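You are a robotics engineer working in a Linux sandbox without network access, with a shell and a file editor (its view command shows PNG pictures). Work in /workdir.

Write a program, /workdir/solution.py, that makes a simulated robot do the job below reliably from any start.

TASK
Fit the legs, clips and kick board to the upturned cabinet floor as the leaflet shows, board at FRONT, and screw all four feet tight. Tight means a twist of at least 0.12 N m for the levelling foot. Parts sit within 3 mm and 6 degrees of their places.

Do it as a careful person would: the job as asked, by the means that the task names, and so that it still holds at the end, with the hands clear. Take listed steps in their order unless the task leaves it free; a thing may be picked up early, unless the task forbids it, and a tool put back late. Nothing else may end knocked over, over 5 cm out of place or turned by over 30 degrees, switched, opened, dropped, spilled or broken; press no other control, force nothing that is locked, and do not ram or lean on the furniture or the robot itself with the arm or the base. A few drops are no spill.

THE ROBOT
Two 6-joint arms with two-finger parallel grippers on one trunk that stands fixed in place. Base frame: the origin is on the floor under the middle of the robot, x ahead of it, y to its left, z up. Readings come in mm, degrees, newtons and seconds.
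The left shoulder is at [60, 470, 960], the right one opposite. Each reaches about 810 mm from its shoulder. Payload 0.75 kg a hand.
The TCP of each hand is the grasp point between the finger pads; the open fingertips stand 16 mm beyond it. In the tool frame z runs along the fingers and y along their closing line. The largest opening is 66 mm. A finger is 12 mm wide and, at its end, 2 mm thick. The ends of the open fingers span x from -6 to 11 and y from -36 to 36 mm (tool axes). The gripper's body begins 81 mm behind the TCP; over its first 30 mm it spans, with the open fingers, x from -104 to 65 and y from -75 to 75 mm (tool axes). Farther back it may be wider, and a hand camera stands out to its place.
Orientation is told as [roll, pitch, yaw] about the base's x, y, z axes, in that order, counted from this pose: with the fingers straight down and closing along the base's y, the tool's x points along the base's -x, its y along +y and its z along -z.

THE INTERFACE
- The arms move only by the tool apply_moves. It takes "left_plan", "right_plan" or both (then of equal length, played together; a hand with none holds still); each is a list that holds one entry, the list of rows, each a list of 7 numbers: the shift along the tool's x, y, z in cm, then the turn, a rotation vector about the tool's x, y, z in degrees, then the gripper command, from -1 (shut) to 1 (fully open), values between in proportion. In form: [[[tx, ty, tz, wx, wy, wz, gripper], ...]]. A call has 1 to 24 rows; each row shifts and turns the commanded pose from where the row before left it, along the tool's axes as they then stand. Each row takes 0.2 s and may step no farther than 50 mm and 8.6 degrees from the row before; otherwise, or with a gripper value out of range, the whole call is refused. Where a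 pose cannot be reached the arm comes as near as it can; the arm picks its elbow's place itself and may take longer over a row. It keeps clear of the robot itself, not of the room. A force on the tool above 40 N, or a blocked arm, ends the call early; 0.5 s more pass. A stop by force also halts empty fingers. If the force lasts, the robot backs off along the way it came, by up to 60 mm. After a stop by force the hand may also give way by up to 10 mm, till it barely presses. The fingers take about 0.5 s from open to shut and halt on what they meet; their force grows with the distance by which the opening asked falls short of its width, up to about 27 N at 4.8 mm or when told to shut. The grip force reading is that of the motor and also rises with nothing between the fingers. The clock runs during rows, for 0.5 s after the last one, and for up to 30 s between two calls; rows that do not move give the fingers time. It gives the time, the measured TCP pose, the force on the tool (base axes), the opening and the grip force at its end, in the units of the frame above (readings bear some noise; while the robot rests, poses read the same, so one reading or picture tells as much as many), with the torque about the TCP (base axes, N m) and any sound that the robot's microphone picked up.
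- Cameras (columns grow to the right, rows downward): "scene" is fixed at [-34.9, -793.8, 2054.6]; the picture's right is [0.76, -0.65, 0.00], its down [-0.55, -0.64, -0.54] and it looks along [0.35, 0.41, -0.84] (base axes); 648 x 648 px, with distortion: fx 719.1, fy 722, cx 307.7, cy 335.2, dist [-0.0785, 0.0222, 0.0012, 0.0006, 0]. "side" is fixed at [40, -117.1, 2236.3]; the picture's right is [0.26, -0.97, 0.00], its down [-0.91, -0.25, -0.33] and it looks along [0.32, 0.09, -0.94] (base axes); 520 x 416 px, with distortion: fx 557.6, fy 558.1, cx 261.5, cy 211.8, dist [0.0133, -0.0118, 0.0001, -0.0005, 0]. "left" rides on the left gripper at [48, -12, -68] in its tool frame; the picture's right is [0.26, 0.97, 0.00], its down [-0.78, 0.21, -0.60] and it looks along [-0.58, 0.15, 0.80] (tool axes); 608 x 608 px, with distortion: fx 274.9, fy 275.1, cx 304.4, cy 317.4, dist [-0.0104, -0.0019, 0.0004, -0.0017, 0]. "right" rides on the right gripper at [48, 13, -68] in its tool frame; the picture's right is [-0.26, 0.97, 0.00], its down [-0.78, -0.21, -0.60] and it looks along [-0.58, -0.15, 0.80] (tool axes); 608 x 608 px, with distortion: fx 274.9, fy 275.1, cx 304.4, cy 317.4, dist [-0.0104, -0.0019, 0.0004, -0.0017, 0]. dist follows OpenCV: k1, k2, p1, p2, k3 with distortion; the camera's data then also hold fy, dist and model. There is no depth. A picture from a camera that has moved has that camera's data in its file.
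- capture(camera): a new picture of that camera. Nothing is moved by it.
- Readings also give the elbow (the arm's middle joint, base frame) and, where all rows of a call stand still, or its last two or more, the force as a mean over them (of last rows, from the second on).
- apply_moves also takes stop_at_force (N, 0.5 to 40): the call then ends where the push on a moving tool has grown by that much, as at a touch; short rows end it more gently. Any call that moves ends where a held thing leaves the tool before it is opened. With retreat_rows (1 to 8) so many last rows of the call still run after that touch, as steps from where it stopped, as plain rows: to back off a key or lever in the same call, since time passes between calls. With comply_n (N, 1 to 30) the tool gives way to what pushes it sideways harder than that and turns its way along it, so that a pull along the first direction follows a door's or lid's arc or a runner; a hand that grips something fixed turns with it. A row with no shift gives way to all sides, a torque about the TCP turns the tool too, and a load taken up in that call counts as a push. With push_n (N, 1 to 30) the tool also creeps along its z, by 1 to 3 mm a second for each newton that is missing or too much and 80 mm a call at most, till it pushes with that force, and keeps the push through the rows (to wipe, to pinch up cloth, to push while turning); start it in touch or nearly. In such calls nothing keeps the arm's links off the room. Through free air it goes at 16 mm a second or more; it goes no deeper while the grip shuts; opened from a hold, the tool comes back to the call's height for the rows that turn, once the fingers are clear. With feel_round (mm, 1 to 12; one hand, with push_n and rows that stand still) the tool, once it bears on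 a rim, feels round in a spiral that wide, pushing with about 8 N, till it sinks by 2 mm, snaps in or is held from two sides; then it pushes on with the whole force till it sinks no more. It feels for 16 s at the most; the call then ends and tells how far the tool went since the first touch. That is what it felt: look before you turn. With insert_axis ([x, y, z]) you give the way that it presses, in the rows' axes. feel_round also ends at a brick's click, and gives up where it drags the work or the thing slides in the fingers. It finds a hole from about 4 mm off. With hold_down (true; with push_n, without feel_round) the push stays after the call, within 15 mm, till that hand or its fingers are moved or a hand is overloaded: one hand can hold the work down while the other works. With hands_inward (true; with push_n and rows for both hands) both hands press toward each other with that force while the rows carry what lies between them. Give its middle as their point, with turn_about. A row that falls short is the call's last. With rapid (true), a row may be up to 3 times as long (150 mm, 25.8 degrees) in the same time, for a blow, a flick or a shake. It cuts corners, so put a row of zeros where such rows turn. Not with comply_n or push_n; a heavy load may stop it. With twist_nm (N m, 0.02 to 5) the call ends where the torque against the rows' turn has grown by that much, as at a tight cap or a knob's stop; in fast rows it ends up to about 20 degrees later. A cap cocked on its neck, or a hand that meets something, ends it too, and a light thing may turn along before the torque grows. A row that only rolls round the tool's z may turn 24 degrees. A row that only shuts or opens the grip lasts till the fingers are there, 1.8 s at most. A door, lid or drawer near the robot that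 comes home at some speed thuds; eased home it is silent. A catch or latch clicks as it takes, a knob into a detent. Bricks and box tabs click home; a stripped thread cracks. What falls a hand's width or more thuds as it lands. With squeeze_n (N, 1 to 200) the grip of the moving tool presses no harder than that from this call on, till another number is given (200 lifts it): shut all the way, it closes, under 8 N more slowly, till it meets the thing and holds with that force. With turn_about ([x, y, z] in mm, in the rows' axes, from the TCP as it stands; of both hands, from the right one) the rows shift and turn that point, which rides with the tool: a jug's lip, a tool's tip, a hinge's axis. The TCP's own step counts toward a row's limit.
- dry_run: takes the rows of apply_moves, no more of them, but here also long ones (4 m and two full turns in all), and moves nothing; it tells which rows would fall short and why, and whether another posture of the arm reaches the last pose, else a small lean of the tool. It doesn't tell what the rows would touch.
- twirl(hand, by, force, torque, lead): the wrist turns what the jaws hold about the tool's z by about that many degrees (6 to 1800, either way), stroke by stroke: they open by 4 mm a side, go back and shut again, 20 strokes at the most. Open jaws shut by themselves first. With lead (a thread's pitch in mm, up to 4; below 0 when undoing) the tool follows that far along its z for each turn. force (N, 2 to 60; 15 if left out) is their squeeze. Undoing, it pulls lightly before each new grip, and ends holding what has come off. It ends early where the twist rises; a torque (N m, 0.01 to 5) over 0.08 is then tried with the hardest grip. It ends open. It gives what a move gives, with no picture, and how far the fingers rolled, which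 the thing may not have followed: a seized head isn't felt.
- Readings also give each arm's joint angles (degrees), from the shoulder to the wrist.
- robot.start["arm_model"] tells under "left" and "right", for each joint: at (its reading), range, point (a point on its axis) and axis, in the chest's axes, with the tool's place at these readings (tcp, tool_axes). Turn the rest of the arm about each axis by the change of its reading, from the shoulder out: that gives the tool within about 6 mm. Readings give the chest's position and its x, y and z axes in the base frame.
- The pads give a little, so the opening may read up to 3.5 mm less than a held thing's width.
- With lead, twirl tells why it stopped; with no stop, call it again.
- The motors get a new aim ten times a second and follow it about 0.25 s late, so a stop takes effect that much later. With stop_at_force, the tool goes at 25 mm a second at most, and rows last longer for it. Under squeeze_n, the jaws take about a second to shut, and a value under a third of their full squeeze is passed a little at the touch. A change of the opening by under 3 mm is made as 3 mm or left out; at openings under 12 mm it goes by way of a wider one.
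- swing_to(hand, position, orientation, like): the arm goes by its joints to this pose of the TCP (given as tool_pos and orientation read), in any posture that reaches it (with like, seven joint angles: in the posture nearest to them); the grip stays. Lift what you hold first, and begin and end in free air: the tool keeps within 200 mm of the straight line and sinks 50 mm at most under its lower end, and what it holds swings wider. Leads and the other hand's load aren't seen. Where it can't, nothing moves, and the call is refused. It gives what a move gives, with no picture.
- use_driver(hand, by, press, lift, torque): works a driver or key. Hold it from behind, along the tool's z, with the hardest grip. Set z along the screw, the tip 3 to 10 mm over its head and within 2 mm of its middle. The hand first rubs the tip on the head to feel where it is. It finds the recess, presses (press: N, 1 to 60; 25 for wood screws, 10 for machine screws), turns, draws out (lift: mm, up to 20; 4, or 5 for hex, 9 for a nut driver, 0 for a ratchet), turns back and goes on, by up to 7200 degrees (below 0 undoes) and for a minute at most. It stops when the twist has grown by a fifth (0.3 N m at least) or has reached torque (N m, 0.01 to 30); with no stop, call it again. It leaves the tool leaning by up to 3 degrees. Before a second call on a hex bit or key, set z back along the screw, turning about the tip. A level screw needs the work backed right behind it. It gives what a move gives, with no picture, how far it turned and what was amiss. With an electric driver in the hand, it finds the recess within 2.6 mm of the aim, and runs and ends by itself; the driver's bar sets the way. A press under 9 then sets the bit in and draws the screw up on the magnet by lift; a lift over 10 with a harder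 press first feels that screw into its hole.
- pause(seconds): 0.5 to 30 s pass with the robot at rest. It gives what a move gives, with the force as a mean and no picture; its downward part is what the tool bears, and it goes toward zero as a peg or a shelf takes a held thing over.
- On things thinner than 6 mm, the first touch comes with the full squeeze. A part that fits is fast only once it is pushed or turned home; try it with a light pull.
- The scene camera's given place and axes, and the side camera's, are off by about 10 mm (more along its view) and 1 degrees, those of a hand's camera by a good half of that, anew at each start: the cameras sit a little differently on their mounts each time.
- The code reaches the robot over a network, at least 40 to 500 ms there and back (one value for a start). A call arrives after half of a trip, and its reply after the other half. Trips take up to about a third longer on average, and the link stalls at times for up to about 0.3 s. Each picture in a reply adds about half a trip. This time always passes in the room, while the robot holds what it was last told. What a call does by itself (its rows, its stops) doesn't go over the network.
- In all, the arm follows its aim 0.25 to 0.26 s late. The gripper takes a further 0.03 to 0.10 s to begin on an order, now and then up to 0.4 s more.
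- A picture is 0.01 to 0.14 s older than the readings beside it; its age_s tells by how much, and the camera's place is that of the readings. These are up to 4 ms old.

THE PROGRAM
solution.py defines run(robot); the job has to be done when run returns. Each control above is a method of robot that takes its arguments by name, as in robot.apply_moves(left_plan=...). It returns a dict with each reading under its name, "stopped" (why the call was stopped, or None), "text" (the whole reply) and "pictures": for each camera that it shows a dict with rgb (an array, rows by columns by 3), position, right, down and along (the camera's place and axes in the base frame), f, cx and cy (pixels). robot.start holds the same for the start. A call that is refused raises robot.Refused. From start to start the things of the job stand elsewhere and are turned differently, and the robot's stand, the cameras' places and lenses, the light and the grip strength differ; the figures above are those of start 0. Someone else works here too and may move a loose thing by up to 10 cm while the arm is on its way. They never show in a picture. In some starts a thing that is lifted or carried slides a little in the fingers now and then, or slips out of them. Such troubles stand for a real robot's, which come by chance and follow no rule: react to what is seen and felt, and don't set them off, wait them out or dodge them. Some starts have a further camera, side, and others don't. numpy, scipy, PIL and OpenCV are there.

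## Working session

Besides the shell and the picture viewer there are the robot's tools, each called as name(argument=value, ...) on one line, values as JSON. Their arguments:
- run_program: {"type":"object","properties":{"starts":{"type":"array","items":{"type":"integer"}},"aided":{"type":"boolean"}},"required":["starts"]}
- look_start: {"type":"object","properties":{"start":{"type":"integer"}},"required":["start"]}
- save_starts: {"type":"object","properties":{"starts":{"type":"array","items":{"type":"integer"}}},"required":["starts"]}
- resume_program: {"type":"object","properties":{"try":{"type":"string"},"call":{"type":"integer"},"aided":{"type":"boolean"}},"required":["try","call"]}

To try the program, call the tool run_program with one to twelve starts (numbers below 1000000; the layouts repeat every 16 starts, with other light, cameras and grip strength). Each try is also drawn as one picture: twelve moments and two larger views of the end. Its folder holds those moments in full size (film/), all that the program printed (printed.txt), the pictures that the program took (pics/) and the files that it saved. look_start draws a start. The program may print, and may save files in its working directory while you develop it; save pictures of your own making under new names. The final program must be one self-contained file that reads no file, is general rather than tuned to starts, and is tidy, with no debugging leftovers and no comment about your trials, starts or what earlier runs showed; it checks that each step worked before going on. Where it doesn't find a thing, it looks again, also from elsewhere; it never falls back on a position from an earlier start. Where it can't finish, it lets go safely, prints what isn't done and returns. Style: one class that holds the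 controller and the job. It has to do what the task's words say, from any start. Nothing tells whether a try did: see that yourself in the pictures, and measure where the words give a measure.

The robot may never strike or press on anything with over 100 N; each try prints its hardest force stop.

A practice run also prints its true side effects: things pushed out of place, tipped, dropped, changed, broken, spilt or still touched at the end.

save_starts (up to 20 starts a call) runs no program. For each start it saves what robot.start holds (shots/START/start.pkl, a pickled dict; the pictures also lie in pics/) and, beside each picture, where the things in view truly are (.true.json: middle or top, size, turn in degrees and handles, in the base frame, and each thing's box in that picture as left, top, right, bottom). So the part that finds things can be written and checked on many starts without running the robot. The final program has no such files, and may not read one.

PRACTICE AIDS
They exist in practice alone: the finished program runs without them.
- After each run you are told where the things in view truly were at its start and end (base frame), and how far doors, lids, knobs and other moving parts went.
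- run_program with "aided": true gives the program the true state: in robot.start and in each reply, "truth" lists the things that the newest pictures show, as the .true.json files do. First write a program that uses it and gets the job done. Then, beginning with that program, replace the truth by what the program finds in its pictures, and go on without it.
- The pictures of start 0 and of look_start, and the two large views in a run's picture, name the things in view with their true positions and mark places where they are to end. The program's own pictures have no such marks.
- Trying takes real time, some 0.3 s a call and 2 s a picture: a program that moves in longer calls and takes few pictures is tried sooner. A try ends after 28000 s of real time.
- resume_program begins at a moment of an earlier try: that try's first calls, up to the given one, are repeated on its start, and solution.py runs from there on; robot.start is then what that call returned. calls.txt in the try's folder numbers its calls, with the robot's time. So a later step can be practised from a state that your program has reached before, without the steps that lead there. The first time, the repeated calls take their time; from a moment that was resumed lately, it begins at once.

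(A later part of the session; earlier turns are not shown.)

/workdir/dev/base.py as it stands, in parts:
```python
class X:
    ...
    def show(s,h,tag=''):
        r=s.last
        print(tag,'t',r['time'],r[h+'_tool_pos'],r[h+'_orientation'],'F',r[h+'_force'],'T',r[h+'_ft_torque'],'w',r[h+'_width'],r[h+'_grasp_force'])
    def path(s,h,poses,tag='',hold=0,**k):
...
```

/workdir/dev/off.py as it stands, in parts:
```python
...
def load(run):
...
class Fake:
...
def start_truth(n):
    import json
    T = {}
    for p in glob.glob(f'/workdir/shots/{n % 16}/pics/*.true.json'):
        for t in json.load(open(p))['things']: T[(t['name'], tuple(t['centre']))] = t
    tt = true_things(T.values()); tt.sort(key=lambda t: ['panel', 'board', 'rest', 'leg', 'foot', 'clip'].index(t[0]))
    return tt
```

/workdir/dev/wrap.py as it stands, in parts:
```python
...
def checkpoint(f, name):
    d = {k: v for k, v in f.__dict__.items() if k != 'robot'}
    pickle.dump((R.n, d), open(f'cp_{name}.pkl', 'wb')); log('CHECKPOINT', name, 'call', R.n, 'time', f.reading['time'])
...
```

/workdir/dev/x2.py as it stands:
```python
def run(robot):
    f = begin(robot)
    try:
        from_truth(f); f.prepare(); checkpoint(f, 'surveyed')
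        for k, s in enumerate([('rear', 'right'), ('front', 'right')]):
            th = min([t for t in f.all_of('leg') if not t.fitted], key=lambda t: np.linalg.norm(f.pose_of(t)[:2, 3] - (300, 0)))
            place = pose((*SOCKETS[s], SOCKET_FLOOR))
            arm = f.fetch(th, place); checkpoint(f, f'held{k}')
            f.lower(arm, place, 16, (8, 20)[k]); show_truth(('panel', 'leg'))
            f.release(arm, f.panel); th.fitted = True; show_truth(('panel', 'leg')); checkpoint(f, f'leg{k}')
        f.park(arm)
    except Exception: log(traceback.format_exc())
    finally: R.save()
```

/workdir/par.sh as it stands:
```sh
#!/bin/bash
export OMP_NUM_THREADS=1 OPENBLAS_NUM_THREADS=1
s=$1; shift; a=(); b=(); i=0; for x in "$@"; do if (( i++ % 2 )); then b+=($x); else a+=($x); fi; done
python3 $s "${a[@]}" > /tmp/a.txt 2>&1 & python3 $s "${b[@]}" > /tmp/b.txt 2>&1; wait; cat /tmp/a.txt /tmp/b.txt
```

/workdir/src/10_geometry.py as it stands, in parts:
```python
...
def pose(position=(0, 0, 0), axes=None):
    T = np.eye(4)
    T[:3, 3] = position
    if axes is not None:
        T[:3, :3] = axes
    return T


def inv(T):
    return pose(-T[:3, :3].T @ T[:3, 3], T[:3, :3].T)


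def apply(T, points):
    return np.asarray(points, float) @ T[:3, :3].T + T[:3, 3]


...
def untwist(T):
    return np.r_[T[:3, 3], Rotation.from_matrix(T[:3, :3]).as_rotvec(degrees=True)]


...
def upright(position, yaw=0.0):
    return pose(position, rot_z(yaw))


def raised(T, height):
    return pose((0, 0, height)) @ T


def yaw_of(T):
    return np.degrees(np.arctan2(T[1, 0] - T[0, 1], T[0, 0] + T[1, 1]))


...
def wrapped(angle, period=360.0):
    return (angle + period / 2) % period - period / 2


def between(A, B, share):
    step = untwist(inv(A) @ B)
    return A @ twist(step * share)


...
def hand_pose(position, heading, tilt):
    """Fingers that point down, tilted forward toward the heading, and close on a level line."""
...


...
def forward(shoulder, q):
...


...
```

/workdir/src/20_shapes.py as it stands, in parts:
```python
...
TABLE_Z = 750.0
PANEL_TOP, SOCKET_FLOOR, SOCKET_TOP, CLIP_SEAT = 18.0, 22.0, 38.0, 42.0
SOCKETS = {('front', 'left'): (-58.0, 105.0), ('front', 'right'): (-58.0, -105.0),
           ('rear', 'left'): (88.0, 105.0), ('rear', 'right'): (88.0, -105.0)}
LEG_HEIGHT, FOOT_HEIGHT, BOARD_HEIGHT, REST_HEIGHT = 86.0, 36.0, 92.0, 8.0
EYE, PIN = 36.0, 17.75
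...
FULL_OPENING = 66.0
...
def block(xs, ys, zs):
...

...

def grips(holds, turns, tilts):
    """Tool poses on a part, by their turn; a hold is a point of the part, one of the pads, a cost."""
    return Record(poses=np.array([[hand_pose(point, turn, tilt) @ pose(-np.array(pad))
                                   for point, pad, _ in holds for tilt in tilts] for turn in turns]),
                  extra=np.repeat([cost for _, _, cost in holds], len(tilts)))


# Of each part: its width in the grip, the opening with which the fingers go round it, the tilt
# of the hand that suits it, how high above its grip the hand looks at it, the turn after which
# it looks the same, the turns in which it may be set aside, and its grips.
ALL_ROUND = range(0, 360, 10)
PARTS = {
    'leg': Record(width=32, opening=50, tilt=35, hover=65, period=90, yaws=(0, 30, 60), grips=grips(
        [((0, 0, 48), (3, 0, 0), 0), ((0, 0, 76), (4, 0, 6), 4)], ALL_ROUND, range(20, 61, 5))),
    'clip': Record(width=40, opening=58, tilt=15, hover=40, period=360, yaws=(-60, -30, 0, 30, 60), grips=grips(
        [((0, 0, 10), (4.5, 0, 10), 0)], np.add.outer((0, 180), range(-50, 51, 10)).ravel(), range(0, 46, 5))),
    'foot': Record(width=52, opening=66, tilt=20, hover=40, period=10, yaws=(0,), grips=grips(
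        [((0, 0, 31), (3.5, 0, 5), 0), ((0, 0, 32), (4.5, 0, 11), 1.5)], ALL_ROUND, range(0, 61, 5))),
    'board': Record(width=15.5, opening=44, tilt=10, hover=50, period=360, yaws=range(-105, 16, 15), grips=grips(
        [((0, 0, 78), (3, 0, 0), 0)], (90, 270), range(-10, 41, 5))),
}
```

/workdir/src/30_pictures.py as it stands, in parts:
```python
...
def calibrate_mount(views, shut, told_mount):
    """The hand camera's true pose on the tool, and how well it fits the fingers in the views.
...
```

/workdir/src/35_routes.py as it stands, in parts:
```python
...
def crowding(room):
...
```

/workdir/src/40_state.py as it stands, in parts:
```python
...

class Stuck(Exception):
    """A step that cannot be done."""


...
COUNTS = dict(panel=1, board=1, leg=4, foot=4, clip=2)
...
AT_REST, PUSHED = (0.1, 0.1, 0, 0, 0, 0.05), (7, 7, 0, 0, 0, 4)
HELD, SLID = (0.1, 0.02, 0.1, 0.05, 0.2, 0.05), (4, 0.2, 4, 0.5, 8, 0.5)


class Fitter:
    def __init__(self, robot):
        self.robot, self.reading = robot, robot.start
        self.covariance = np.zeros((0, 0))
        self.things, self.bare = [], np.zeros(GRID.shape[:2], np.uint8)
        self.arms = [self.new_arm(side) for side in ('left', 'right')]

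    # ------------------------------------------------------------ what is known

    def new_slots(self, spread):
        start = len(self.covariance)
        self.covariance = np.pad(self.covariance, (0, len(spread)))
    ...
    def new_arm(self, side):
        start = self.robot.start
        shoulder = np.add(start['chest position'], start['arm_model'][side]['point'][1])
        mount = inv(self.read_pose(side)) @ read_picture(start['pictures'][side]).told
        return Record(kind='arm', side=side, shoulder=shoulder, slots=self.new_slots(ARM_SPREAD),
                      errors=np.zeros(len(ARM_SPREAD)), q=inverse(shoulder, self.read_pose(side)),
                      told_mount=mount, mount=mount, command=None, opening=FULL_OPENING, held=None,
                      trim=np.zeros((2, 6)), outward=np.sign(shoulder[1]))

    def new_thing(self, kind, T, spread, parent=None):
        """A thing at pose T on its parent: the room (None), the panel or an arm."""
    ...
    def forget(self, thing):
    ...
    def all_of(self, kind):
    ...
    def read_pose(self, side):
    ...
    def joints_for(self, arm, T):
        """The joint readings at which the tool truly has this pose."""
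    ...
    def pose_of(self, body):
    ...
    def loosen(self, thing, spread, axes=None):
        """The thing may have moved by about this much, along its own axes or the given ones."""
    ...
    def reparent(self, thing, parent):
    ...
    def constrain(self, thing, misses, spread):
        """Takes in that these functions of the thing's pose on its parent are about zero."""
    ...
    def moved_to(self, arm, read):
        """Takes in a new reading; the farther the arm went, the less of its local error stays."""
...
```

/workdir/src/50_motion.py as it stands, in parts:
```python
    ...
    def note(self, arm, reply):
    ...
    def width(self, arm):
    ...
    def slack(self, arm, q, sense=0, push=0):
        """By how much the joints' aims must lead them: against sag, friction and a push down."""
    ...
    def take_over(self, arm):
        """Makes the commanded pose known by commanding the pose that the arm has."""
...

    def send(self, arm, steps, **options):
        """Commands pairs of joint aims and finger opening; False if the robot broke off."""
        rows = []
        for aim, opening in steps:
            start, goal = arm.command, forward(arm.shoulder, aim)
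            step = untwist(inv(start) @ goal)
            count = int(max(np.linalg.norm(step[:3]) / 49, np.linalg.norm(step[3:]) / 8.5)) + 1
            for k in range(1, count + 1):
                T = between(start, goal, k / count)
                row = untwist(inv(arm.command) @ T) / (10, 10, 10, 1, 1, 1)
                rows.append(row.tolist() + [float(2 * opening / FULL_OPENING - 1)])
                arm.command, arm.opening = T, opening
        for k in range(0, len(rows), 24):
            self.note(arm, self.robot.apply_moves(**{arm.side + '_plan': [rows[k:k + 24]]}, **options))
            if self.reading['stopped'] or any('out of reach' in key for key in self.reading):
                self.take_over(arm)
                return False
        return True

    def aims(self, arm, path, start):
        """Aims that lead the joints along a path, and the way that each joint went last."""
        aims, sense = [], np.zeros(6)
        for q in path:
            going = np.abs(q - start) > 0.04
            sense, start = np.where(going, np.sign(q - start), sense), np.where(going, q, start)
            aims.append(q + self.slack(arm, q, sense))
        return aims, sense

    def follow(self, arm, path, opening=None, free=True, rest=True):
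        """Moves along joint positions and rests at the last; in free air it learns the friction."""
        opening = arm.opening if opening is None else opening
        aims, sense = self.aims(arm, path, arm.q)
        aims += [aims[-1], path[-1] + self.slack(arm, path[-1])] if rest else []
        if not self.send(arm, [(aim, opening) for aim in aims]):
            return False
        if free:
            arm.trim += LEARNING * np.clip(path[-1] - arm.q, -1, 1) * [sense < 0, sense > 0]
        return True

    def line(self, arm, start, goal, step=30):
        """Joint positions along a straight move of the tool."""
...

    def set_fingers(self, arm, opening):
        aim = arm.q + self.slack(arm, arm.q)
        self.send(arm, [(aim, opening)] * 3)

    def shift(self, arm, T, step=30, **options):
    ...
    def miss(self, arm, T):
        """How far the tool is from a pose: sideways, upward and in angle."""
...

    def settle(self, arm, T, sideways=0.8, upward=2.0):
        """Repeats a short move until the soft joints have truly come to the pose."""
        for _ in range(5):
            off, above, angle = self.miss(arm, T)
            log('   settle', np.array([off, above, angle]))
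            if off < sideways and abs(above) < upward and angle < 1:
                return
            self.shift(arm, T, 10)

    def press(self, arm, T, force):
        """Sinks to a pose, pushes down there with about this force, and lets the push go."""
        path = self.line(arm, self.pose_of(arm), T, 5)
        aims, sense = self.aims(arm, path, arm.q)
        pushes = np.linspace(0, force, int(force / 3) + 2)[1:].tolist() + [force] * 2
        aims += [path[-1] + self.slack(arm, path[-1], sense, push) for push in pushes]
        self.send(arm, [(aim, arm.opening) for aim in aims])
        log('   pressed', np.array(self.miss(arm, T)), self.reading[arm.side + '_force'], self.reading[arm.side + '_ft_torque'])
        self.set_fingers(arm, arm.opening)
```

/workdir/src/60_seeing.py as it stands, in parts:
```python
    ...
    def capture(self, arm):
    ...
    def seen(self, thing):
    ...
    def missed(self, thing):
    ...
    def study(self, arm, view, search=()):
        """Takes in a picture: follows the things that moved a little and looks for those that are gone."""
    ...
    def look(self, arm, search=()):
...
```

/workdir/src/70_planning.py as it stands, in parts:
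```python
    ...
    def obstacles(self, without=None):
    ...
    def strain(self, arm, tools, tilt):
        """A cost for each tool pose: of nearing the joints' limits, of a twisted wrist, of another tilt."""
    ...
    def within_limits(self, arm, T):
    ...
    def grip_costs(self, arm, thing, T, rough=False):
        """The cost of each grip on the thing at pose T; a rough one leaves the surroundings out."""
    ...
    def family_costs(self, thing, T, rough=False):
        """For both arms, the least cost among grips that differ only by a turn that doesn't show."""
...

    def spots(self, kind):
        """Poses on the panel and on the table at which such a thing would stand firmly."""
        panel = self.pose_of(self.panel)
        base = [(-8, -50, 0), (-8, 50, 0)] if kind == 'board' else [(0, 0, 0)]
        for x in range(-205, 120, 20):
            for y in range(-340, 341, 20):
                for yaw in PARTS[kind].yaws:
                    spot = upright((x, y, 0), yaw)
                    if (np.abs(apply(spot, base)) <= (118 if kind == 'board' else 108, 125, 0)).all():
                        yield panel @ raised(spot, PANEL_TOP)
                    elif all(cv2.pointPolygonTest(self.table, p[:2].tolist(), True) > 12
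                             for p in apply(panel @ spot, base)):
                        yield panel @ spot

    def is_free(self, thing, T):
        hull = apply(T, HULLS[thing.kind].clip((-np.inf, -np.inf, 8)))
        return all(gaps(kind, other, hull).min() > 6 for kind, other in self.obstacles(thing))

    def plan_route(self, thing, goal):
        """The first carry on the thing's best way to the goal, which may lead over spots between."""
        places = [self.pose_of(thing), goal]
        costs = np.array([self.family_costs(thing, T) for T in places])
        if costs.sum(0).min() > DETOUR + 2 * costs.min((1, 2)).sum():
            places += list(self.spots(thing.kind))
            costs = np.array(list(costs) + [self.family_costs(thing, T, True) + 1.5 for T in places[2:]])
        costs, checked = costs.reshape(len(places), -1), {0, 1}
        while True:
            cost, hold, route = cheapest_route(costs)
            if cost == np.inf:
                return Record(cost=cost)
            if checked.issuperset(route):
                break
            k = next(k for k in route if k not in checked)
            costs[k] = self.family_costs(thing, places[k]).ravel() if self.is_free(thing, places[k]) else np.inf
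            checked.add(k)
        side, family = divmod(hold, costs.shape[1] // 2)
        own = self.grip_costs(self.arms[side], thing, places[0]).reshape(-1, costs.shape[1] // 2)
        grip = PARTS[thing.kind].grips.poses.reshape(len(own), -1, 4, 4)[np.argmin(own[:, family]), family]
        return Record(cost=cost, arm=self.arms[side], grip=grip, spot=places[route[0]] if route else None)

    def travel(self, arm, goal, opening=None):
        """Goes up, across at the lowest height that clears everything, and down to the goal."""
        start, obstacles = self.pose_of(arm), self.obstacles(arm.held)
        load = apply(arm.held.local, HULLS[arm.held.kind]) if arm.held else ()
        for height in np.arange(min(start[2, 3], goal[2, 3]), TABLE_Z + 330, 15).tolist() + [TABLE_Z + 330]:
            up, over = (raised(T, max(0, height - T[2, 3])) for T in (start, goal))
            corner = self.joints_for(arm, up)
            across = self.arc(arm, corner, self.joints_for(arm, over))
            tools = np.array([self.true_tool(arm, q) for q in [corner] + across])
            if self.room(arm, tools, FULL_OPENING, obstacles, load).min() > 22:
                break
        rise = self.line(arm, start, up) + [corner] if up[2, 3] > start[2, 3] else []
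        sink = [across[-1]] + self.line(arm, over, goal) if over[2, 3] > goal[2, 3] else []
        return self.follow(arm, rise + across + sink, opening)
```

```bash
cd /workdir
python3 - <<'E'
p='/workdir/src/20_shapes.py'; s=open(p).read()
a=s.index("def grips(")
s=s[:a]+'''def grips(holds, turns, tilts):
    """Tool poses on a part, by their turn; a hold is a point of the part, one of the pads, a cost,
    and the least tilt at which the camera sees the end of the part that is to go in."""
    return Record(poses=np.array([[hand_pose(point, turn, tilt) @ pose(-np.array(pad))
                                   for point, pad, _, _ in holds for tilt in tilts] for turn in turns]),
                  extra=np.array([cost for _, _, cost, _ in holds for _ in tilts]),
                  blind=np.array([tilt < least for _, _, _, least in holds for tilt in tilts]))


# Of each part: the least and greatest width that the grip reads, the opening with which the
# fingers go round it, the tilt of the hand that suits it, how high above its grip the hand looks
# at it, the turn after which it looks the same, the turns in which it may be set aside, the
# heights above its seat at which it may catch on the way in, the push that seats it, how far
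# above the seat it may be let go, and its grips.
ALL_ROUND = range(0, 360, 10)
PARTS = {
    'leg': Record(widths=(21, 34), opening=50, tilt=40, hover=70, period=90, yaws=(0, 30, 60),
                  catches=[16], push=6, slack=3, grips=grips(
        [((0, 0, 47), (3, 0, 0), 0, 35), ((0, 0, 76), (4, 0, 6), 4, 45)], ALL_ROUND, range(20, 61, 5))),
    'clip': Record(widths=(35, 43), opening=58, tilt=15, hover=40, period=360, yaws=(-60, -30, 0, 30, 60),
                   catches=[66, 40], push=3, slack=3, grips=grips(
        [((0, 0, 10), (4.5, 0, 10), 0, 0)], np.add.outer((0, 180), range(-50, 51, 10)).ravel(), range(0, 46, 5))),
    'board': Record(widths=(12, 19), opening=44, tilt=10, hover=50, period=360, yaws=range(-105, 16, 15),
                    catches=[10], push=4, slack=3, grips=grips(
        [((0, 0, 78), (3, 0, 0), 0, -90)], (90, 270), range(-10, 41, 5))),
    'foot': Record(widths=(45, 54), opening=66, tilt=20, hover=40, period=10, yaws=(0,),
                   catches=[16], push=1, slack=10, grips=grips(
        [((0, 0, 31), (3.5, 0, 5), 0, 0), ((0, 0, 32), (4.5, 0, 11), 1.5, 0)], ALL_ROUND, range(0, 61, 5))),
}


def seat(kind, socket):
    """A part's pose on the panel when it has been put in its place."""
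    if kind == 'board':
        return pose((SOCKETS['front', 'left'][0] - EYE - PIN, 0, PANEL_TOP))
    return pose((*SOCKETS[socket], dict(leg=SOCKET_FLOOR, clip=CLIP_SEAT, foot=FOOT_START)[kind]))


CORNERS = [('rear', 'left'), ('rear', 'right'), ('front', 'left'), ('front', 'right')]
ORDER = ([('leg', corner) for corner in CORNERS] + [('clip', corner) for corner in CORNERS[:1:-1]]
         + [('board', ('front',))] + [('foot', corner) for corner in CORNERS])


'''
s=s.replace("LEG_HEIGHT, FOOT_HEIGHT, BOARD_HEIGHT, REST_HEIGHT = 86.0, 36.0, 92.0, 8.0","FOOT_HEIGHT, BOARD_HEIGHT, REST_HEIGHT = 36.0, 92.0, 8.0\nFOOT_START, FOOT_END, PITCH = 92.0, 82.5, 3.0")
open(p,'w').write(s)

p='/workdir/src/40_state.py'; s=open(p).read()
s=s.replace('''class Stuck(Exception):
    """A step that cannot be done."""''','''class Setback(Exception):
    """A step that didn't work out."""''')
s=s.replace("""HELD, SLID = (0.1, 0.02, 0.1, 0.05, 0.2, 0.05), (4, 0.2, 4, 0.5, 8, 0.5)
""","""HELD, SLID = (0.1, 0.02, 0.1, 0.05, 0.2, 0.05), (4, 0.2, 4, 0.5, 8, 0.5)

# Poses from which the left hand, and mirrored the right one, views the table: place, heading, tilt.
SURVEY = [((400, 170, 1020), -30, -5), ((470, 330, 990), -15, 5), ((520, 220, 970), -10, 25),
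          ((420, 80, 980), 0, 20)]
SEARCH = SURVEY + [((x, y, 990), -10, 0) for y in (100, 230, 360, 490) for x in (380, 490, 570) if x - y < 450]

# Where a part is tried when it doesn't go in as seen: shifts (mm) and turns (degrees).
RETRIES = [(0, 0, 0), (0, 0, 0), (0, 0, 1), (0, 0, -1), (1, 0, 0), (-1, 0, 0), (0, 1, 0), (0, -1, 0)]

# The squeeze (N) at which the pads slip on a tight foot before the panel turns, and the twist
# (N m) that tells that it is tight.
SQUEEZE, TIGHT = 7, 0.2
""")
s=s.replace("        self.arms = [self.new_arm(side) for side in ('left', 'right')]\n","""        self.arms = [self.new_arm(side) for side in ('left', 'right')]
        self.steps = [Record(kind=kind, name=' '.join(socket + (kind,)), place=seat(kind, socket), thing=None,
                             done=False, failures=0) for kind, socket in ORDER]
""")
s=s.replace("trim=np.zeros((2, 6)), outward=np.sign(shoulder[1]))","trim=np.zeros((2, 6)), outward=np.sign(shoulder[1]), parked=False)")
open(p,'w').write(s)

p='/workdir/src/50_motion.py'; s=open(p).read()
a=s.index("    def send("); b=s.index("    def aims(")
s=s[:a]+'''    def send(self, arm, steps, **options):
        """Commands pairs of joint aims and finger opening; False if the robot broke off."""
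        rows, arm.parked = [], False
        for aim, opening in steps:
            start, goal = arm.command, forward(arm.shoulder, aim)
            step = untwist(inv(start) @ goal)
            count = int(max(np.linalg.norm(step[:3]) / 49, np.linalg.norm(step[3:]) / 8.5)) + 1
            for k in range(1, count + 1):
                T = between(start, goal, k / count)
                row = untwist(inv(arm.command) @ T) / (10, 10, 10, 1, 1, 1)
                rows.append(row.tolist() + [float(2 * opening / FULL_OPENING - 1)])
                arm.command, arm.opening = T, opening
        for k in range(0, len(rows), 24):
            self.note(arm, self.robot.apply_moves(**{arm.side + '_plan': [rows[k:k + 24]]}, **options))
            stopped = self.reading['stopped']
            broke_off = bool(stopped) or any('out of reach' in key for key in self.reading)
            if broke_off:
                self.take_over(arm)
            self.check_grip(arm)
            if stopped and 'twist_nm' not in options:
                raise Setback(stopped)
            if broke_off:
                return False
        return True

    def check_grip(self, arm):
        thing = arm.held
        if thing and self.width(arm) < PARTS[thing.kind].widths[0]:
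            arm.held, thing.doubt = None, 1
            self.forget(thing)
            raise Setback(f'a {thing.kind} slipped out of the fingers')

'''+s[b:]
s=s.replace('''    def follow(self, arm, path, opening=None, free=True, rest=True):
        """Moves along joint positions and rests at the last; in free air it learns the friction."""
        opening = arm.opening if opening is None else opening
        aims, sense = self.aims(arm, path, arm.q)
        aims += [aims[-1], path[-1] + self.slack(arm, path[-1])] if rest else []
        if not self.send(arm, [(aim, opening) for aim in aims]):
            return False
''','''    def follow(self, arm, path, opening=None, free=True, **options):
        """Moves along joint positions and rests at the last; in free air it learns the friction."""
        opening = arm.opening if opening is None else opening
        aims, sense = self.aims(arm, path, arm.q)
        aims += [aims[-1], path[-1] + self.slack(arm, path[-1])]
        steps = [(arm.q + self.slack(arm, arm.q), opening)] * (opening > arm.opening)
        start = arm.q
        if not self.send(arm, steps + [(aim, opening) for aim in aims], **options):
            return False
        record(arm, start, path, sense, free)
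''')
s=s.replace('''    def set_fingers(self, arm, opening):
        aim = arm.q + self.slack(arm, arm.q)
        self.send(arm, [(aim, opening)] * 3)
''','''    def set_fingers(self, arm, opening, **options):
        aim = arm.q + self.slack(arm, arm.q)
        self.send(arm, [(aim, opening)] * 3, **options)
''')
a=s.index("    def settle(")
s=s[:a]+'''    def settle(self, arm, T, sideways=0.8, upward=2.0, angle=1.0):
        """Repeats a short move until the soft joints have truly come to the pose."""
        for _ in range(6):
            off, above, turned = self.miss(arm, T)
            log('   settle', np.array([off, above, turned]))
            if off < sideways and abs(above) < upward and turned < angle:
                return
            self.shift(arm, T, 10, free=max(off, abs(above)) < 8)
        if max(off, abs(above)) > 5:
            raise Setback('the hand is held up')

    def sink(self, arm, T):
        """Goes down to a pose in stages, so that anything in the way is met gently."""
        height = self.miss(arm, T)[1]
        for left in np.linspace(height, 0, int(abs(height) / 24) + 2)[1:]:
            self.shift(arm, raised(T, left), 10, free=False)
            if self.miss(arm, T)[1] > left + 6:
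                self.shift(arm, raised(T, left), 10, free=False)
            if self.miss(arm, T)[1] > left + 6:
                raise Setback('something is in the way of the hand')

    def rise(self, arm, height):
        self.shift(arm, raised(self.pose_of(arm), height), 10, free=False)

    def press(self, arm, T, force):
        """Sinks to a pose and pushes there with about this force; gives the height that is left."""
        path = self.line(arm, self.pose_of(arm), T, 4)
        aims, sense = self.aims(arm, path, arm.q)
        pushes = np.linspace(0, force, int(force / 3) + 2)[1:].tolist() + [force] * 2
        aims += [path[-1] + self.slack(arm, path[-1], sense, push) for push in pushes]
        self.send(arm, [(aim, arm.opening) for aim in aims])
        log('   pressed', np.array(self.miss(arm, T)), self.reading[arm.side + '_force'])
        return self.miss(arm, T)[1]
'''
open(p,'w').write(s)

p='/workdir/src/70_planning.py'; s=open(p).read()
a=s.index("    def spots("); b=s.index("    def is_free(")
s=s[:a]+'''    def table(self):
        """The outline of the table as far as it was seen bare."""
        bare = cv2.morphologyEx(self.bare, cv2.MORPH_OPEN, np.ones((7, 7), np.uint8))
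        count, labels = cv2.connectedComponents(cv2.dilate(bare, np.ones((9, 9), np.uint8)))
        widest = np.argmax(np.bincount(labels[bare > 0], minlength=count))
        corners = apply(self.pose_of(self.panel), block((-130, 130), (-145, 145), [0]))[:, :2]
        return cv2.convexHull(np.vstack([GRID[(labels == widest) & (bare > 0)], corners]).astype(np.float32))

    def spots(self, kind):
        """Poses on the panel and on the table at which such a thing would stand firmly."""
        panel, table = self.pose_of(self.panel), self.table()
        base = [(0, -50, 0), (0, 50, 0)] if kind == 'board' else [(0, 0, 0)]
        for x in range(-205, 120, 20):
            for y in range(-340, 341, 20):
                for yaw in PARTS[kind].yaws:
                    spot = upright((x, y, 0), yaw)
                    if (np.abs(apply(spot, base)) <= (118 if kind == 'board' else 108, 125, 0)).all():
                        yield panel @ raised(spot, PANEL_TOP)
                    elif all(cv2.pointPolygonTest(table, p[:2].tolist(), True) > 22 for p in apply(panel @ spot, base)):
                        yield panel @ spot

'''+s[b:]
s=s.replace('''        costs = np.array([self.family_costs(thing, T) for T in places])
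''','''        costs = np.array([self.family_costs(thing, T) for T in places])
        costs[1] += np.resize(8.0 * PARTS[thing.kind].grips.blind, costs.shape[2])
''')
s=s.replace('''    def travel(''','''    def hold_costs(self, arm, places):
        """The cost of bringing the thing in the hand to each of these poses."""
        part, tools = PARTS[arm.held.kind], np.array(places) @ inv(arm.held.local)
        cost = self.strain(arm, tools, np.degrees(np.arccos(-tools[0, 2, 2])))
        usable = np.isfinite(cost)
        if usable.any():
            room = self.room(arm, tools[usable], part.opening, self.obstacles(arm.held))
            fine = (room.min(0) > 1) & [self.within_limits(arm, tool) for tool in tools[usable]]
            cost[usable] += np.where(fine, crowding(room), np.inf)
        return cost

    def best_like(self, arm, place):
        """Of the poses on the panel that look like this one, the best for the thing in the hand."""
        alike = [place @ upright((0, 0, 0), turn) for turn in range(0, 360, PARTS[arm.held.kind].period)]
        cost = self.hold_costs(arm, self.pose_of(self.panel) @ np.array(alike))
        log('   like', cost.min())
        return alike[np.argmin(cost)] if cost.min() < 30 else None

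    def plan_strokes(self, foot):
        """The arm, its grip on the foot and the widest good range of headings for turning it."""
        axis = upright(apply(self.pose_of(self.panel), (*foot.local[:2, 3], FOOT_END)))
        best = Record(cost=np.inf)
        for arm in self.arms:
            costs = self.grip_costs(arm, foot, axis)
            for span in range(2, 15):
                windows = np.array([np.roll(costs, k, 0) for k in range(span + 1)])
                total = (windows.max(0) + windows.mean(0)) / 2 + 45 / span
                first, variant = np.unravel_index(np.argmin(total), total.shape)
                if total[first, variant] < best.cost:
                    best = Record(cost=total[first, variant], arm=arm, first=10 * first, span=10 * span,
                                  grip=PARTS['foot'].grips.poses[0, variant])
        return best

    def travel(''')
s=s.replace('''        return self.follow(arm, rise + across + sink, opening)
''','''        self.follow(arm, rise + across + sink, opening)
''')
open(p,'w').write(s)
E
cat > src/80_handling.py <<'E'

    # ------------------------------------------------------------ finding the parts

    def park(self, arm):
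        if not arm.parked:
            self.travel(arm, hand_pose((260, 450 * arm.outward, 1040), 0, 0))
            arm.parked = True

    def use(self, arm):
        for other in self.arms:
            if other is not arm:
                self.park(other)

    def view_from(self, arm, position, heading, tilt):
        self.use(arm)
        self.travel(arm, hand_pose(np.multiply(position, (1, arm.outward, 1)), heading * arm.outward, tilt),
                    FULL_OPENING)
        return self.capture(arm)

    def lacking(self):
        return [kind for kind, count in COUNTS.items()
                if sum(thing.fitted or not thing.doubt for thing in self.all_of(kind)) < count]

    def survey(self):
        """Finds where each hand's camera truly sits, and what is on the table."""
        for arm in self.arms:
            self.take_over(arm)
        for arm in self.arms:
            views = [self.view_from(arm, *SURVEY[0])]
            self.set_fingers(arm, 0)
            shut = self.capture(arm)
            self.set_fingers(arm, FULL_OPENING)
            views += [self.view_from(arm, *place) for place in SURVEY[1:]]
            arm.mount, share = calibrate_mount(views, shut, arm.told_mount)
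            log('mount', arm.side, untwist(inv(arm.told_mount) @ arm.mount), share)
            for view in views:
                self.study(arm, view, self.lacking() or ['clip'])
            self.moved_to(arm, self.read_pose(arm.side))

    def search(self):
        """Looks from one place after another until no part is lacking."""
        for arm in sorted(self.arms, key=lambda arm: arm.parked):
            for place in SEARCH:
                if self.lacking():
                    log('search', self.lacking())
                    self.study(arm, self.view_from(arm, *place), self.lacking())

    # ------------------------------------------------------------ handling the parts

    def approach(self, arm, thing, grip):
        """Looks at the thing from above its grip; False if it isn't as the plan took it to be."""
        part, planned = PARTS[thing.kind], self.pose_of(thing)
        self.use(arm)
        self.travel(arm, raised(planned @ grip, part.hover), part.opening)
        self.look(arm, ('leg', 'foot', 'clip'))
        if not self.seen(thing) or thing.share < 0.5 or not any(thing is other for other in self.things):
            self.forget(thing)
            raise Setback(f'a {thing.kind} is not where it was')
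        change, tool = untwist(inv(planned) @ self.pose_of(thing)), self.pose_of(thing) @ grip
        room = self.room(arm, tool[None], part.opening, self.obstacles(thing)).min()
        log('   approach', change, room)
        return np.linalg.norm(change[:3]) < 12 and abs(change[5]) < 8 and room > 1.5

    def pick(self, arm, thing, grip):
        """Takes the thing from above its grip and lifts it a little."""
        part, hand = PARTS[thing.kind], inv(self.pose_of(thing) @ grip)
        self.settle(arm, raised(inv(hand), part.hover), 2.5, 8, 2)
        self.sink(arm, raised(inv(hand), 5))
        self.look(arm)
        if self.missed(thing):
            raise Setback(f'a {thing.kind} is not between the fingers')
        if thing.kind == 'leg':
            grip = upright((0, 0, 0), yaw_of(hand @ self.pose_of(thing) @ grip)) @ grip
        self.settle(arm, self.pose_of(thing) @ grip, 1.0, 1.5)
        self.set_fingers(arm, 0, squeeze_n=200)
        log('   width', self.width(arm), self.reading[arm.side + '_grasp_force'])
        if not part.widths[0] < self.width(arm) < part.widths[1]:
            raise Setback(f'the fingers did not close on a {thing.kind}')
        self.reparent(thing, arm)
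        self.loosen(thing, (0.4, 2, 0.4, 1, 1, 1), self.pose_of(arm))
        ends = [(0, y, grip[2, 3]) for y in ((-40, 40) if thing.kind == 'board' else [0])]
        self.constrain(thing, lambda T: apply(T, ends)[:, 1], [0.4] * len(ends))
        arm.held, thing.fitted = thing, False
        self.rise(arm, 12)
        self.look(arm)

    def tool_at(self, arm, place, height):
        """The tool's pose at which the thing in the hand is this high over a place on the panel."""
        return raised(self.pose_of(self.panel) @ place, height) @ inv(arm.held.local)

    def carry(self, arm, place, height):
        self.travel(arm, self.tool_at(arm, place, height))
        self.look(arm)

    def release(self, arm, height=30):
        thing = arm.held
        self.reparent(thing, self.panel)
        arm.held = None
        self.set_fingers(arm, PARTS[thing.kind].opening)
        self.loosen(thing, (0.7, 0.7, 1, 2, 2, 1.5))
        self.loosen(self.panel, (0.5, 0.5, 0, 0, 0, 0.2))
        self.rise(arm, height)

    def set_down(self, arm, spot):
        """Stands the thing in the hand at a spot that is given on the panel."""
        thing = arm.held
        self.carry(arm, spot, 20)
        self.settle(arm, self.tool_at(arm, spot, 8), 2, 4)
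        if all(self.press(arm, self.tool_at(arm, spot, 0), push) > 2.5 for push in (1, 5)):
            raise Setback(f'a {thing.kind} does not come down')
        self.release(arm)
        self.constrain(thing, lambda T: (T[2, 3] - spot[2, 3], T[2, 0], T[2, 1]), (0.1, 0.002, 0.002))
        if spot[2, 3] < PANEL_TOP / 2:
            self.reparent(thing, None)
        self.look(arm)

    def put_aside(self, arm):
        """Stands the thing in the hand at the nearest good spot."""
        spots = list(self.spots(arm.held.kind))
        spots += [upright(spot[:3, 3], yaw_of(self.pose_of(arm.held))) for spot in spots[::len(PARTS[arm.held.kind].yaws)]]
        here = self.pose_of(arm.held)[:3, 3]
        cost = self.hold_costs(arm, spots) + [np.linalg.norm(spot[:3, 3] - here) / 60 for spot in spots]
        for k in np.argsort(cost)[:np.isfinite(cost).sum()]:
            if self.is_free(arm.held, spots[k]):
                return self.set_down(arm, inv(self.pose_of(self.panel)) @ spots[k])
        raise Setback(f'there is no room for a {arm.held.kind}')

    def choose(self, kind, goal):
        """The loose part of this kind that is easiest to bring to the goal, with its first carry."""
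        def effort(thing):
            here, there = (self.family_costs(thing, T) for T in (self.pose_of(thing), goal))
            return min((here + there).min(), here.min() + min(there.min(), 100) + 2 * DETOUR)

        for thing in sorted((thing for thing in self.all_of(kind) if not (thing.fitted or thing.doubt)), key=effort):
            plan = self.plan_route(thing, goal)
            if plan.cost < np.inf:
                return thing, plan
        raise Setback(f'no {kind} can be brought to its place')

    def fetch(self, step):
        """Gets a part into a hand that can put it in; gives that arm and the pose to bring it to."""
        for _ in range(8):
            thing, plan = self.choose(step.kind, self.pose_of(self.panel) @ step.place)
            log('plan', step.name, self.pose_of(thing)[:3, 3], plan.arm.side, plan.cost, 'tilt', np.degrees(np.arccos(-plan.grip[2, 2])), 'z', plan.grip[2, 3], None if plan.spot is None else untwist(inv(self.pose_of(self.panel)) @ plan.spot))
            place = step.place if plan.spot is None else inv(self.pose_of(self.panel)) @ plan.spot
            if self.approach(plan.arm, thing, plan.grip):
                self.pick(plan.arm, thing, plan.grip)
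                place = self.best_like(plan.arm, place)
                if place is None:
                    self.put_aside(plan.arm)
                elif plan.spot is None:
                    return plan.arm, place
                else:
                    self.set_down(plan.arm, place)
        raise Setback(f'no {step.kind} came to hand')

    def lower(self, arm, place, top, bottom):
        """Lowers the thing in the hand past a height at which it may catch, down to another."""
        part = PARTS[arm.held.kind]
        twist = 7 if arm.held.kind == 'leg' else 0.6 * (arm.held.kind == 'board')
        for k, (x, y, turn) in enumerate(retry for retry in RETRIES if twist or not retry[2]):
            tried = place @ upright((1.7 * x, 1.7 * y, 0), twist * turn)
            self.shift(arm, self.tool_at(arm, tried, top + 7), 10, free=k == 0)
            self.look(arm)
            self.settle(arm, self.tool_at(arm, tried, top + 5), 0.6, 2.5, 0.5 if arm.held.kind == 'board' else 1)
            left = self.press(arm, self.tool_at(arm, tried, top - 8), 1) + top - 8
            if left > top - 4:
                left = self.press(arm, self.tool_at(arm, tried, top - 8), 6) + top - 8
            if left < top - 4:
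                return
            self.set_fingers(arm, 0)
            self.loosen(self.panel, (0.5, 0.5, 0, 0, 0, 0.2))
            self.loosen(arm.held, (0.3, 0.1, 0.3, 0.3, 1, 0.3), self.pose_of(arm))
        raise Setback(f'a {arm.held.kind} does not go in')

    def offset(self, thing, place):
        """How far a thing is from its place on the panel (mm), and by how much it is turned from it."""
        error = untwist(inv(self.pose_of(self.panel) @ place) @ self.pose_of(thing))
        error[5] = 0 if thing.kind == 'foot' else wrapped(error[5], PARTS[thing.kind].period)
        log('   offset', thing.kind, error, thing.share, thing.points)
        return np.linalg.norm(error[:3]), np.linalg.norm(error[3:])

    def put_in(self, step):
        arm, place = self.fetch(step)
        thing, part = arm.held, PARTS[step.kind]
        checkpoint(self, 'held ' + step.name)
        self.carry(arm, place, part.catches[0] + 20)
        for top in part.catches:
            self.lower(arm, place, top, 0)
        if self.miss(arm, self.tool_at(arm, place, 0))[1] > 14:
            self.sink(arm, self.tool_at(arm, place, 8))
        if all(self.press(arm, self.tool_at(arm, place, 0), push) > part.slack for push in (part.push, 12)):
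            raise Setback(f'a {step.kind} does not come down to its seat')
        self.set_fingers(arm, 0)
        self.look(arm)
        self.offset(thing, place)
        self.release(arm)
        self.loosen(thing, (0, 0, part.slack / 2, 0, 0, 0))
        self.look(arm)
        distance, angle = self.offset(thing, place)
        if self.missed(thing) or distance > (5 if step.kind in ('leg', 'foot') else 2.2) or angle > (12 if step.kind in ('leg', 'foot') else 3):
            raise Setback(f'the {step.name} does not sit right')
        self.constrain(thing, lambda T: untwist(inv(place) @ T), SEATED[step.kind])
        step.thing, thing.fitted = thing, True

    def screw(self, step):
        """Turns a foot down in strokes, with a squeeze that lets the pads slip once it is tight."""
        foot, plan = step.thing, self.plan_strokes(step.thing)
        if plan.cost == np.inf:
            raise Setback(f'no hand can turn the {step.name}')
        arm = plan.arm
        log('strokes', arm.side, plan.cost, plan.first, plan.span, 'tilt', np.degrees(np.arccos(-plan.grip[2, 2])))

        def tool(turned, sunk=0.0):
            return raised(upright(self.pose_of(foot)[:3, 3], plan.first - turned) @ plan.grip, -sunk)

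        def stroke(start, end, sinking):
            return [self.joints_for(arm, tool(angle, sinking * (0.7 + PITCH * angle / 360)))
                    for angle in np.linspace(start, end, int(abs(end - start) / 7) + 2)[1:]]

        self.use(arm)
        self.travel(arm, raised(tool(0), 30), FULL_OPENING)
        self.look(arm)
        self.settle(arm, raised(tool(0), 30), 2.5, 8, 2)
        self.sink(arm, raised(tool(0), 3))
        self.look(arm)
        turned, at_end, stops = 0, 0, 0
        while turned < 2200:
            if self.missed(foot):
                break
            self.settle(arm, tool(0), 1.5, 1.8, 3)
            self.set_fingers(arm, 0, squeeze_n=SQUEEZE + min(at_end // 150, 3))
            log('   width', self.width(arm), self.reading[arm.side + '_grasp_force'])
            if not PARTS['foot'].widths[0] < self.width(arm) < PARTS['foot'].widths[1]:
                break
            self.follow(arm, stroke(0, plan.span, 1), free=False, twist_nm=TIGHT)
            angle = -wrapped(yaw_of(self.pose_of(arm) @ inv(tool(0))))
            stopped = angle < plan.span - 8 and self.log_stop()
            log('   stroke', angle, np.array(self.miss(arm, tool(angle))), self.width(arm), self.reading[arm.side + '_force'], self.reading[arm.side + '_ft_torque'])
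            self.follow(arm, stroke(angle, 0, 0), FULL_OPENING)
            foot.local = raised(foot.local, -np.clip(foot.local[2, 3] - FOOT_END, 0, PITCH * angle / 360))
            self.loosen(foot, (0.1, 0.1, 0.6, 0.1, 0.1, 0))
            self.loosen(self.panel, (0.4, 0.4, 0, 0, 0, 0.3))
            self.look(arm)
            turned += max(angle, 30)
            down = foot.local[2, 3] < FOOT_END + 1.2
            log('   foot', turned, foot.local[:3, 3], foot.share, stopped, at_end)
            if down and (stopped or at_end > 400):
                self.rise(arm, 30)
                return
            at_end = at_end + angle if down else 0
        raise Setback(f'the {step.name} does not come tight')

    def log_stop(self):
        return True

    # ------------------------------------------------------------ the job

    def recover(self):
        """Frees both hands after a setback."""
        for arm in self.arms:
            if arm.held:
                self.put_aside(arm)
            elif not arm.parked:
                self.set_fingers(arm, max(arm.opening, min(self.width(arm) + 20, FULL_OPENING)))
                self.rise(arm, max(0, TABLE_Z + 150 - self.pose_of(arm)[2, 3]))

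    def do(self, step):
        self.recover() if step.failures else None
        if self.lacking():
            self.search()
        if not self.all_of('panel'):
            raise Setback('the panel is not found')
        if step.thing is None:
            self.put_in(step)
            checkpoint(self, step.name)
        if step.kind == 'foot':
            self.screw(step)
            checkpoint(self, 'tight ' + step.name)
        step.done = True

    def work(self):
        if not self.things:
            self.survey()
            checkpoint(self, 'surveyed')
        for step in self.steps:
            while not step.done:
                try:
                    self.do(step)
                except Setback as setback:
                    step.failures += 1
                    log('SETBACK', setback)
                    if step.failures > 3:
                        return
        for arm in self.arms:
            self.park(arm)
E
python3 - <<'E'
p='/workdir/src/40_state.py'; s=open(p).read()
s=s.replace("# Poses from which the left hand","""# How closely each part keeps to its place once it is in.
SEATED = dict(leg=(0.3, 0.3, 0.1, 0.3, 0.3, 1), clip=(0.6, 0.6, 0.1, 0.3, 0.3, 20),
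              board=(3, 5, 0.1, 0.5, 0.1, 3), foot=(0.5, 0.5, 3, 0.5, 0.5, 1000))

# Poses from which the left hand""")
open(p,'w').write(s)
E
cat > dev/t7.py <<'E'
exec(open('/workdir/dev/off.py').read())
def log(*a): pass
L=load('runs/007_start1')
def desc(f,p,th):
    T=f.pose_of(th)@p.grip; S=None if p.spot is None else inv(f.pose_of(f.panel))@p.spot
    return f"{p.arm.side[0]}{'H' if p.grip[2,3]>65 and th.kind=='leg' else ''}{np.degrees(np.arccos(-T[2,2])):.0f}/{p.cost:.0f}"+('' if S is None else '>(%.0f,%.0f%s,%.0f)'%(*S[:2,3],'T' if S[2,3]<5 else '',yaw_of(S)))
def setup(n):
    f=Fitter(Fake(L))
    for k,T,_ in start_truth(n): f.new_thing(k,T,np.ones(6))
    ys=[t.local[1,3] for t in f.things]; x0=380 if n==14 else 330
    f.bare[:]=(GRID[...,0]>x0)&(GRID[...,0]<760)&(GRID[...,1]>min(ys)-30)&(GRID[...,1]<max(ys)+50)
    return f
if __name__=='__main__':
  for n in map(int,sys.argv[1:]):
    f=setup(n); t0=time.time(); P=f.pose_of(f.panel); out=[]
    for step in f.steps:
        s=''; goal=P@step.place
        try:
            for _ in range(4):
                th,p=f.choose(step.kind,goal); s+=desc(f,p,th)+' '
                if p.spot is None: break
                th.local=p.spot
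        except Setback: s+='NONE'; th=[t for t in f.all_of(step.kind) if not t.fitted][0]
        th.local=step.place; th.parent=f.panel; th.fitted=True
        if step.kind=='foot':
            p=f.plan_strokes(th); s+='S:NONE' if p.cost==np.inf else f'S:{p.arm.side[0]}{np.degrees(np.arccos(-p.grip[2,2])):.0f}x{p.span}/{p.cost:.0f}'; th.local=raised(step.place,-9.5)
        out.append(step.kind[0]+':'+s)
    print(n,P[:2,3],f'{time.time()-t0:.0f}s','|'.join(out),flush=True)
E
./par.sh dev/t7.py $(seq 0 15)
```

```text
0 [559. -24.] 13s l:l55/5 |l:r40/0 |l:r45/1 |l:r35/1 |c:l10/11>(-185,60T,0) r15/2 |c:l10/2 |b:l10/12>(-185,60T,-15) r15/1 |f:r20/9>(-185,-100T,0) l40/3 S:l55x70/11|f:r30/1 S:r40x80/8|f:r40/4 S:l20x140/7|f:r40/3 S:r5x140/7
2 [537.  -7.] 15s l:r40/6>(-5,20,0) l40/0 |l:r40/0 |l:r45/1 |l:r40/1 |c:l40/10 |c:l15/3 |b:l10/8 |f:r25/10>(-165,0T,0) l35/3 S:l45x70/9|f:r30/1 S:r35x80/7|f:r45/5 S:l5x140/7|f:r30/2 S:r5x140/6
4 [524.  -3.] 14s l:r40/7>(-165,80T,60) l35/1 |l:r40/0 |l:r45/1 |l:r35/0 |c:l15/11>(-105,20,0) r10/2 |c:l10/2 |b:l10/9 |f:r25/9>(-165,-60T,0) l30/2 S:l40x90/7|f:r30/1 S:r40x90/8|f:r40/3 S:l5x140/7|f:NONES:r5x140/7
6 [534. -12.] 18s l:r40/9>(-165,120T,60) l35/3 |l:r40/0 |l:r40/1 |l:r40/0 |c:l15/10>(-105,0,0) r10/2 |c:l10/3 |b:l15/10 |f:r20/9>(-165,20T,0) l30/2 S:l40x90/8|f:r35/1 S:r45x80/8|f:r35/3 S:l5x140/7|f:r25/1 S:r5x140/7
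8 [559.   4.] 13s l:r40/7>(-185,-140T,30) l45/1 |l:r40/0 |l:r50/2 |l:r40/0 |c:l40/11 |c:l20/4 |b:l10/8 |f:r25/10>(-165,0T,0) l40/3 S:l50x70/10|f:r35/2 S:r45x80/9|f:r45/8 S:l5x140/7|f:r50/8 S:r5x140/7
10 [538.  47.] 13s l:l50/3 |l:r45/1 |l:r55/3 |l:r40/1 |c:l30/5 |c:l15/3 |b:l10/8 |f:r20/8>(-165,-80T,0) l25/2 S:l35x100/7|f:r40/3 S:r50x70/11|f:r25/8>(-165,-60T,0) l25/2 S:l5x140/7|f:r50/8 S:r20x120/7
12 [537. -12.] 13s l:r40/6>(-5,-20,60) l45/1 |l:r40/1 |l:r45/1 |l:r35/0 |c:l40/10 |c:l15/3 |b:l10/8 |f:r25/10>(-165,-20T,0) l35/3 S:l45x70/9|f:r25/1 S:r35x80/7|f:r45/5 S:l5x140/7|f:r45/5 S:r5x140/6
14 [591. -64.] 13s l:r40/16>(-25,60,0) lH55/10 |l:r40/1 |l:r40/0 |l:r35/0 |c:l15/11>(-185,20T,0) r10/2 |c:l20/3 |b:l10/15>(-165,120T,-15) r20/2 |f:r20/14>(-165,-20T,0) l50/8 S:l60x50/15|f:r40/2 S:r50x70/10|f:r35/3 S:l30x100/9|f:r40/3 S:r5x140/7
1 [577.  83.] 11s l:l40/1 |l:r55/4 |l:l50/4 |l:r40/0 |c:l30/5 |c:l15/4 |b:l10/7 |f:r20/7>(-185,-160T,0) l30/1 S:l40x90/8|f:r55/8 S:r60x40/17|f:r35/8>(-185,-20T,0) l20/1 S:l5x140/7|f:r40/4 S:r35x100/9
3 [567.  49.] 14s l:l40/1 |l:r50/2 |l:r40/6>(-45,-20,0) l35/1 |l:r40/0 |c:l30/8 |c:l10/3 |b:l10/8 |f:r20/7>(-185,-100T,0) l30/1 S:l40x80/8|f:r50/5 S:r60x70/13|f:r30/7>(-185,-80T,0) l20/1 S:l5x140/7|f:r30/1 S:r25x120/8
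5 [540.  33.] 12s l:l45/1 |l:r45/1 |l:r50/1 |l:r40/1 |c:l40/10 |c:l10/3 |b:l10/9 |f:r20/8>(-165,-20T,0) l25/2 S:l35x100/7|f:r40/4 S:r50x70/10|f:r45/6 S:l5x140/6|f:r35/2 S:r10x140/7
7 [560.  -7.] 15s l:r40/6>(-65,-20,60) l35/1 |l:r45/1 |l:r45/1 |l:r40/1 |c:l10/10>(-185,20T,-30) r10/3 |c:l20/3 |b:l10/13>(-165,100T,-30) r20/2 |f:r20/9>(-165,60T,0) l35/3 S:l45x80/8|f:r40/3 S:r50x60/11|f:r40/4 S:l5x140/7|f:r30/1 S:r5x140/7
9 [564. -10.] 14s l:l35/1 |l:r45/1 |l:r45/1 |l:r40/0 |c:l15/11>(-185,60T,0) r10/2 |c:l20/4 |b:l10/14>(-105,300T,-30) l20/5 |f:r25/9>(-165,60T,0) l35/3 S:l45x80/9|f:r40/4 S:r50x60/11|f:r40/4 S:l10x140/7|f:r25/1 S:r15x90/7
11 [520.  -9.] 16s l:r40/6>(-5,20,0) l35/1 |l:r40/0 |l:r40/1 |l:r40/0 |c:l10/10>(-105,0,0) r10/2 |c:l10/2 |b:l5/11 |f:r20/8>(-165,-20T,0) l30/2 S:l35x90/7|f:r30/1 S:r40x90/7|f:r35/3 S:l5x140/7|f:r40/5 S:r5x140/7
13 [514. -11.] 16s l:r35/6>(-165,100T,60) l40/1 |l:r40/1 |l:r45/1 |l:r35/1 |c:l40/9 |c:l15/3 |b:l5/10 |f:r30/10>(-165,100T,0) l30/2 S:l40x90/8|f:r25/1 S:r30x90/7|f:r40/5 S:l5x140/7|f:r40/5 S:r5x140/6
15 [494.  -3.] 19s l:r40/6>(35,-0,0) l35/1 |l:r40/1 |l:r40/0 |l:r35/1 |c:l10/11>(-65,0,0) r10/2 |c:l10/3 |b:l15/9>(-65,20,-90) r15/2 |f:r20/9>(-5,-0,0) l25/2 S:l25x90/6|f:r25/1 S:r35x90/7|f:r35/2 S:l5x140/6|f:r40/4 S:r5x140/7
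```

```bash
cd /workdir && cat > dev/t17.py <<'E'
exec(open('/workdir/dev/t7.py').read().split("if __name__")[0])
for n in range(16):
    f=setup(n); P=f.pose_of(f.panel); feet=f.all_of('foot'); far=max(feet,key=lambda t:np.linalg.norm(t.local[:2,3]-(60,-470)))
    rough=f.grip_costs(f.arms[1],far,far.local,True).min()
    f.things=[t for t in f.things if t.kind not in('leg','foot') or t is far]; a=f.grip_costs(f.arms[1],far,far.local).min()
    for s in f.steps[:4]: f.new_thing('leg',P@s.place,np.ones(6))
    b=f.grip_costs(f.arms[1],far,far.local).min()
    for s in f.steps[7:9]: f.new_thing('foot',P@raised(s.place,-9.5),np.ones(6))
    c=f.grip_costs(f.arms[1],far,far.local).min()
    print(n,far.local[:2,3],(inv(P)@far.local)[:2,3],np.array([rough,a,b,c]))
E
python3 dev/t17.py; python3 - <<'E'
import json,glob
for n in range(16):
    T={}
    for p in glob.glob(f'/workdir/shots/{n}/pics/*.true.json'):
        for t in json.load(open(p))['things']: T[t['name']]=t
    if n==4: print(list(T))
    l=[t for k,t in T.items() if 'leaflet' in k or 'sheet' in k or 'card' in k]; print(n,T['cabinet floor panel']['centre'],T['cabinet floor panel']['yaw'],[(t['name'],t['centre'],t['size'],t['yaw']) for t in l])
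E
```

```text
0 [ 694. -227.] [ 142.   -198.16] [0.65 1.37 1.48 1.67]
1 [ 674. -110.] [ 100.35 -191.28] [1.73 2.14 2.2  2.21]
2 [ 642. -215.] [ 122.73 -198.06] [0.08 0.81 0.99 1.09]
3 [ 700. -262.] [ 122.07 -315.45] [0.49 0.6  0.6  0.6 ]
4 [ 747. -203.] [ 219.48 -203.86] [3.87  inf  inf  inf]
5 [ 674. -170.] [ 115.8  -213.91] [0.68 0.83 0.85 0.92]
6 [ 696. -324.] [ 134.19 -324.93] [0.2  0.31 0.31 0.31]
7 [ 692. -226.] [ 100.24 -235.24] [0.63 0.74 0.74 0.76]
8 [ 775. -283.] [ 235.49 -271.23] [4.12 4.55 4.55 4.55]
9 [ 648. -221.] [  53.82 -220.64] [0.09 0.2  0.2  0.2 ]
10 [ 710. -157.] [ 161.09 -212.72] [2.04 5.14 5.14 5.14]
11 [ 695. -209.] [ 164.29 -208.88] [0.76 3.64 3.64 3.64]
12 [ 671. -217.] [ 154.69 -189.87] [0.3  2.54 2.56 2.63]
13 [ 744. -282.] [ 243.87 -258.59] [1.56 2.16 2.16 2.16]
14 [ 734. -265.] [ 128.63 -210.49] [1.3  1.56 1.62 1.88]
15 [ 754. -303.] [ 227.22 -325.53] [1.77 1.9  1.9  1.9 ]
0 [559.0, -24.0, 769.0] -92.0 []
1 [577.0, 83.0, 769.0] -91.0 []
2 [537.0, -7.0, 769.0] -95.0 []
3 [567.0, 49.0, 769.0] -88.0 []
['cabinet floor panel', 'cabinet leg', 'kick board clip', 'oak kick board', 'levelling foot', 'board rest', 'bearing ring', 'cartridge nut']
4 [524.0, -3.0, 769.0] -89.0 []
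5 [540.0, 33.0, 769.0] -85.0 []
6 [534.0, -12.0, 769.0] -85.0 []
7 [560.0, -7.0, 769.0] -82.0 []
8 [559.0, 4.0, 769.0] -94.0 []
9 [564.0, -10.0, 769.0] -82.0 []
10 [538.0, 47.0, 769.0] -87.0 []
11 [520.0, -9.0, 769.0] -87.0 []
12 [537.0, -12.0, 769.0] -96.0 []
13 [514.0, -11.0, 769.0] -93.0 []
14 [591.0, -64.0, 769.0] -86.0 []
15 [494.0, -3.0, 769.0] -84.0 []
```

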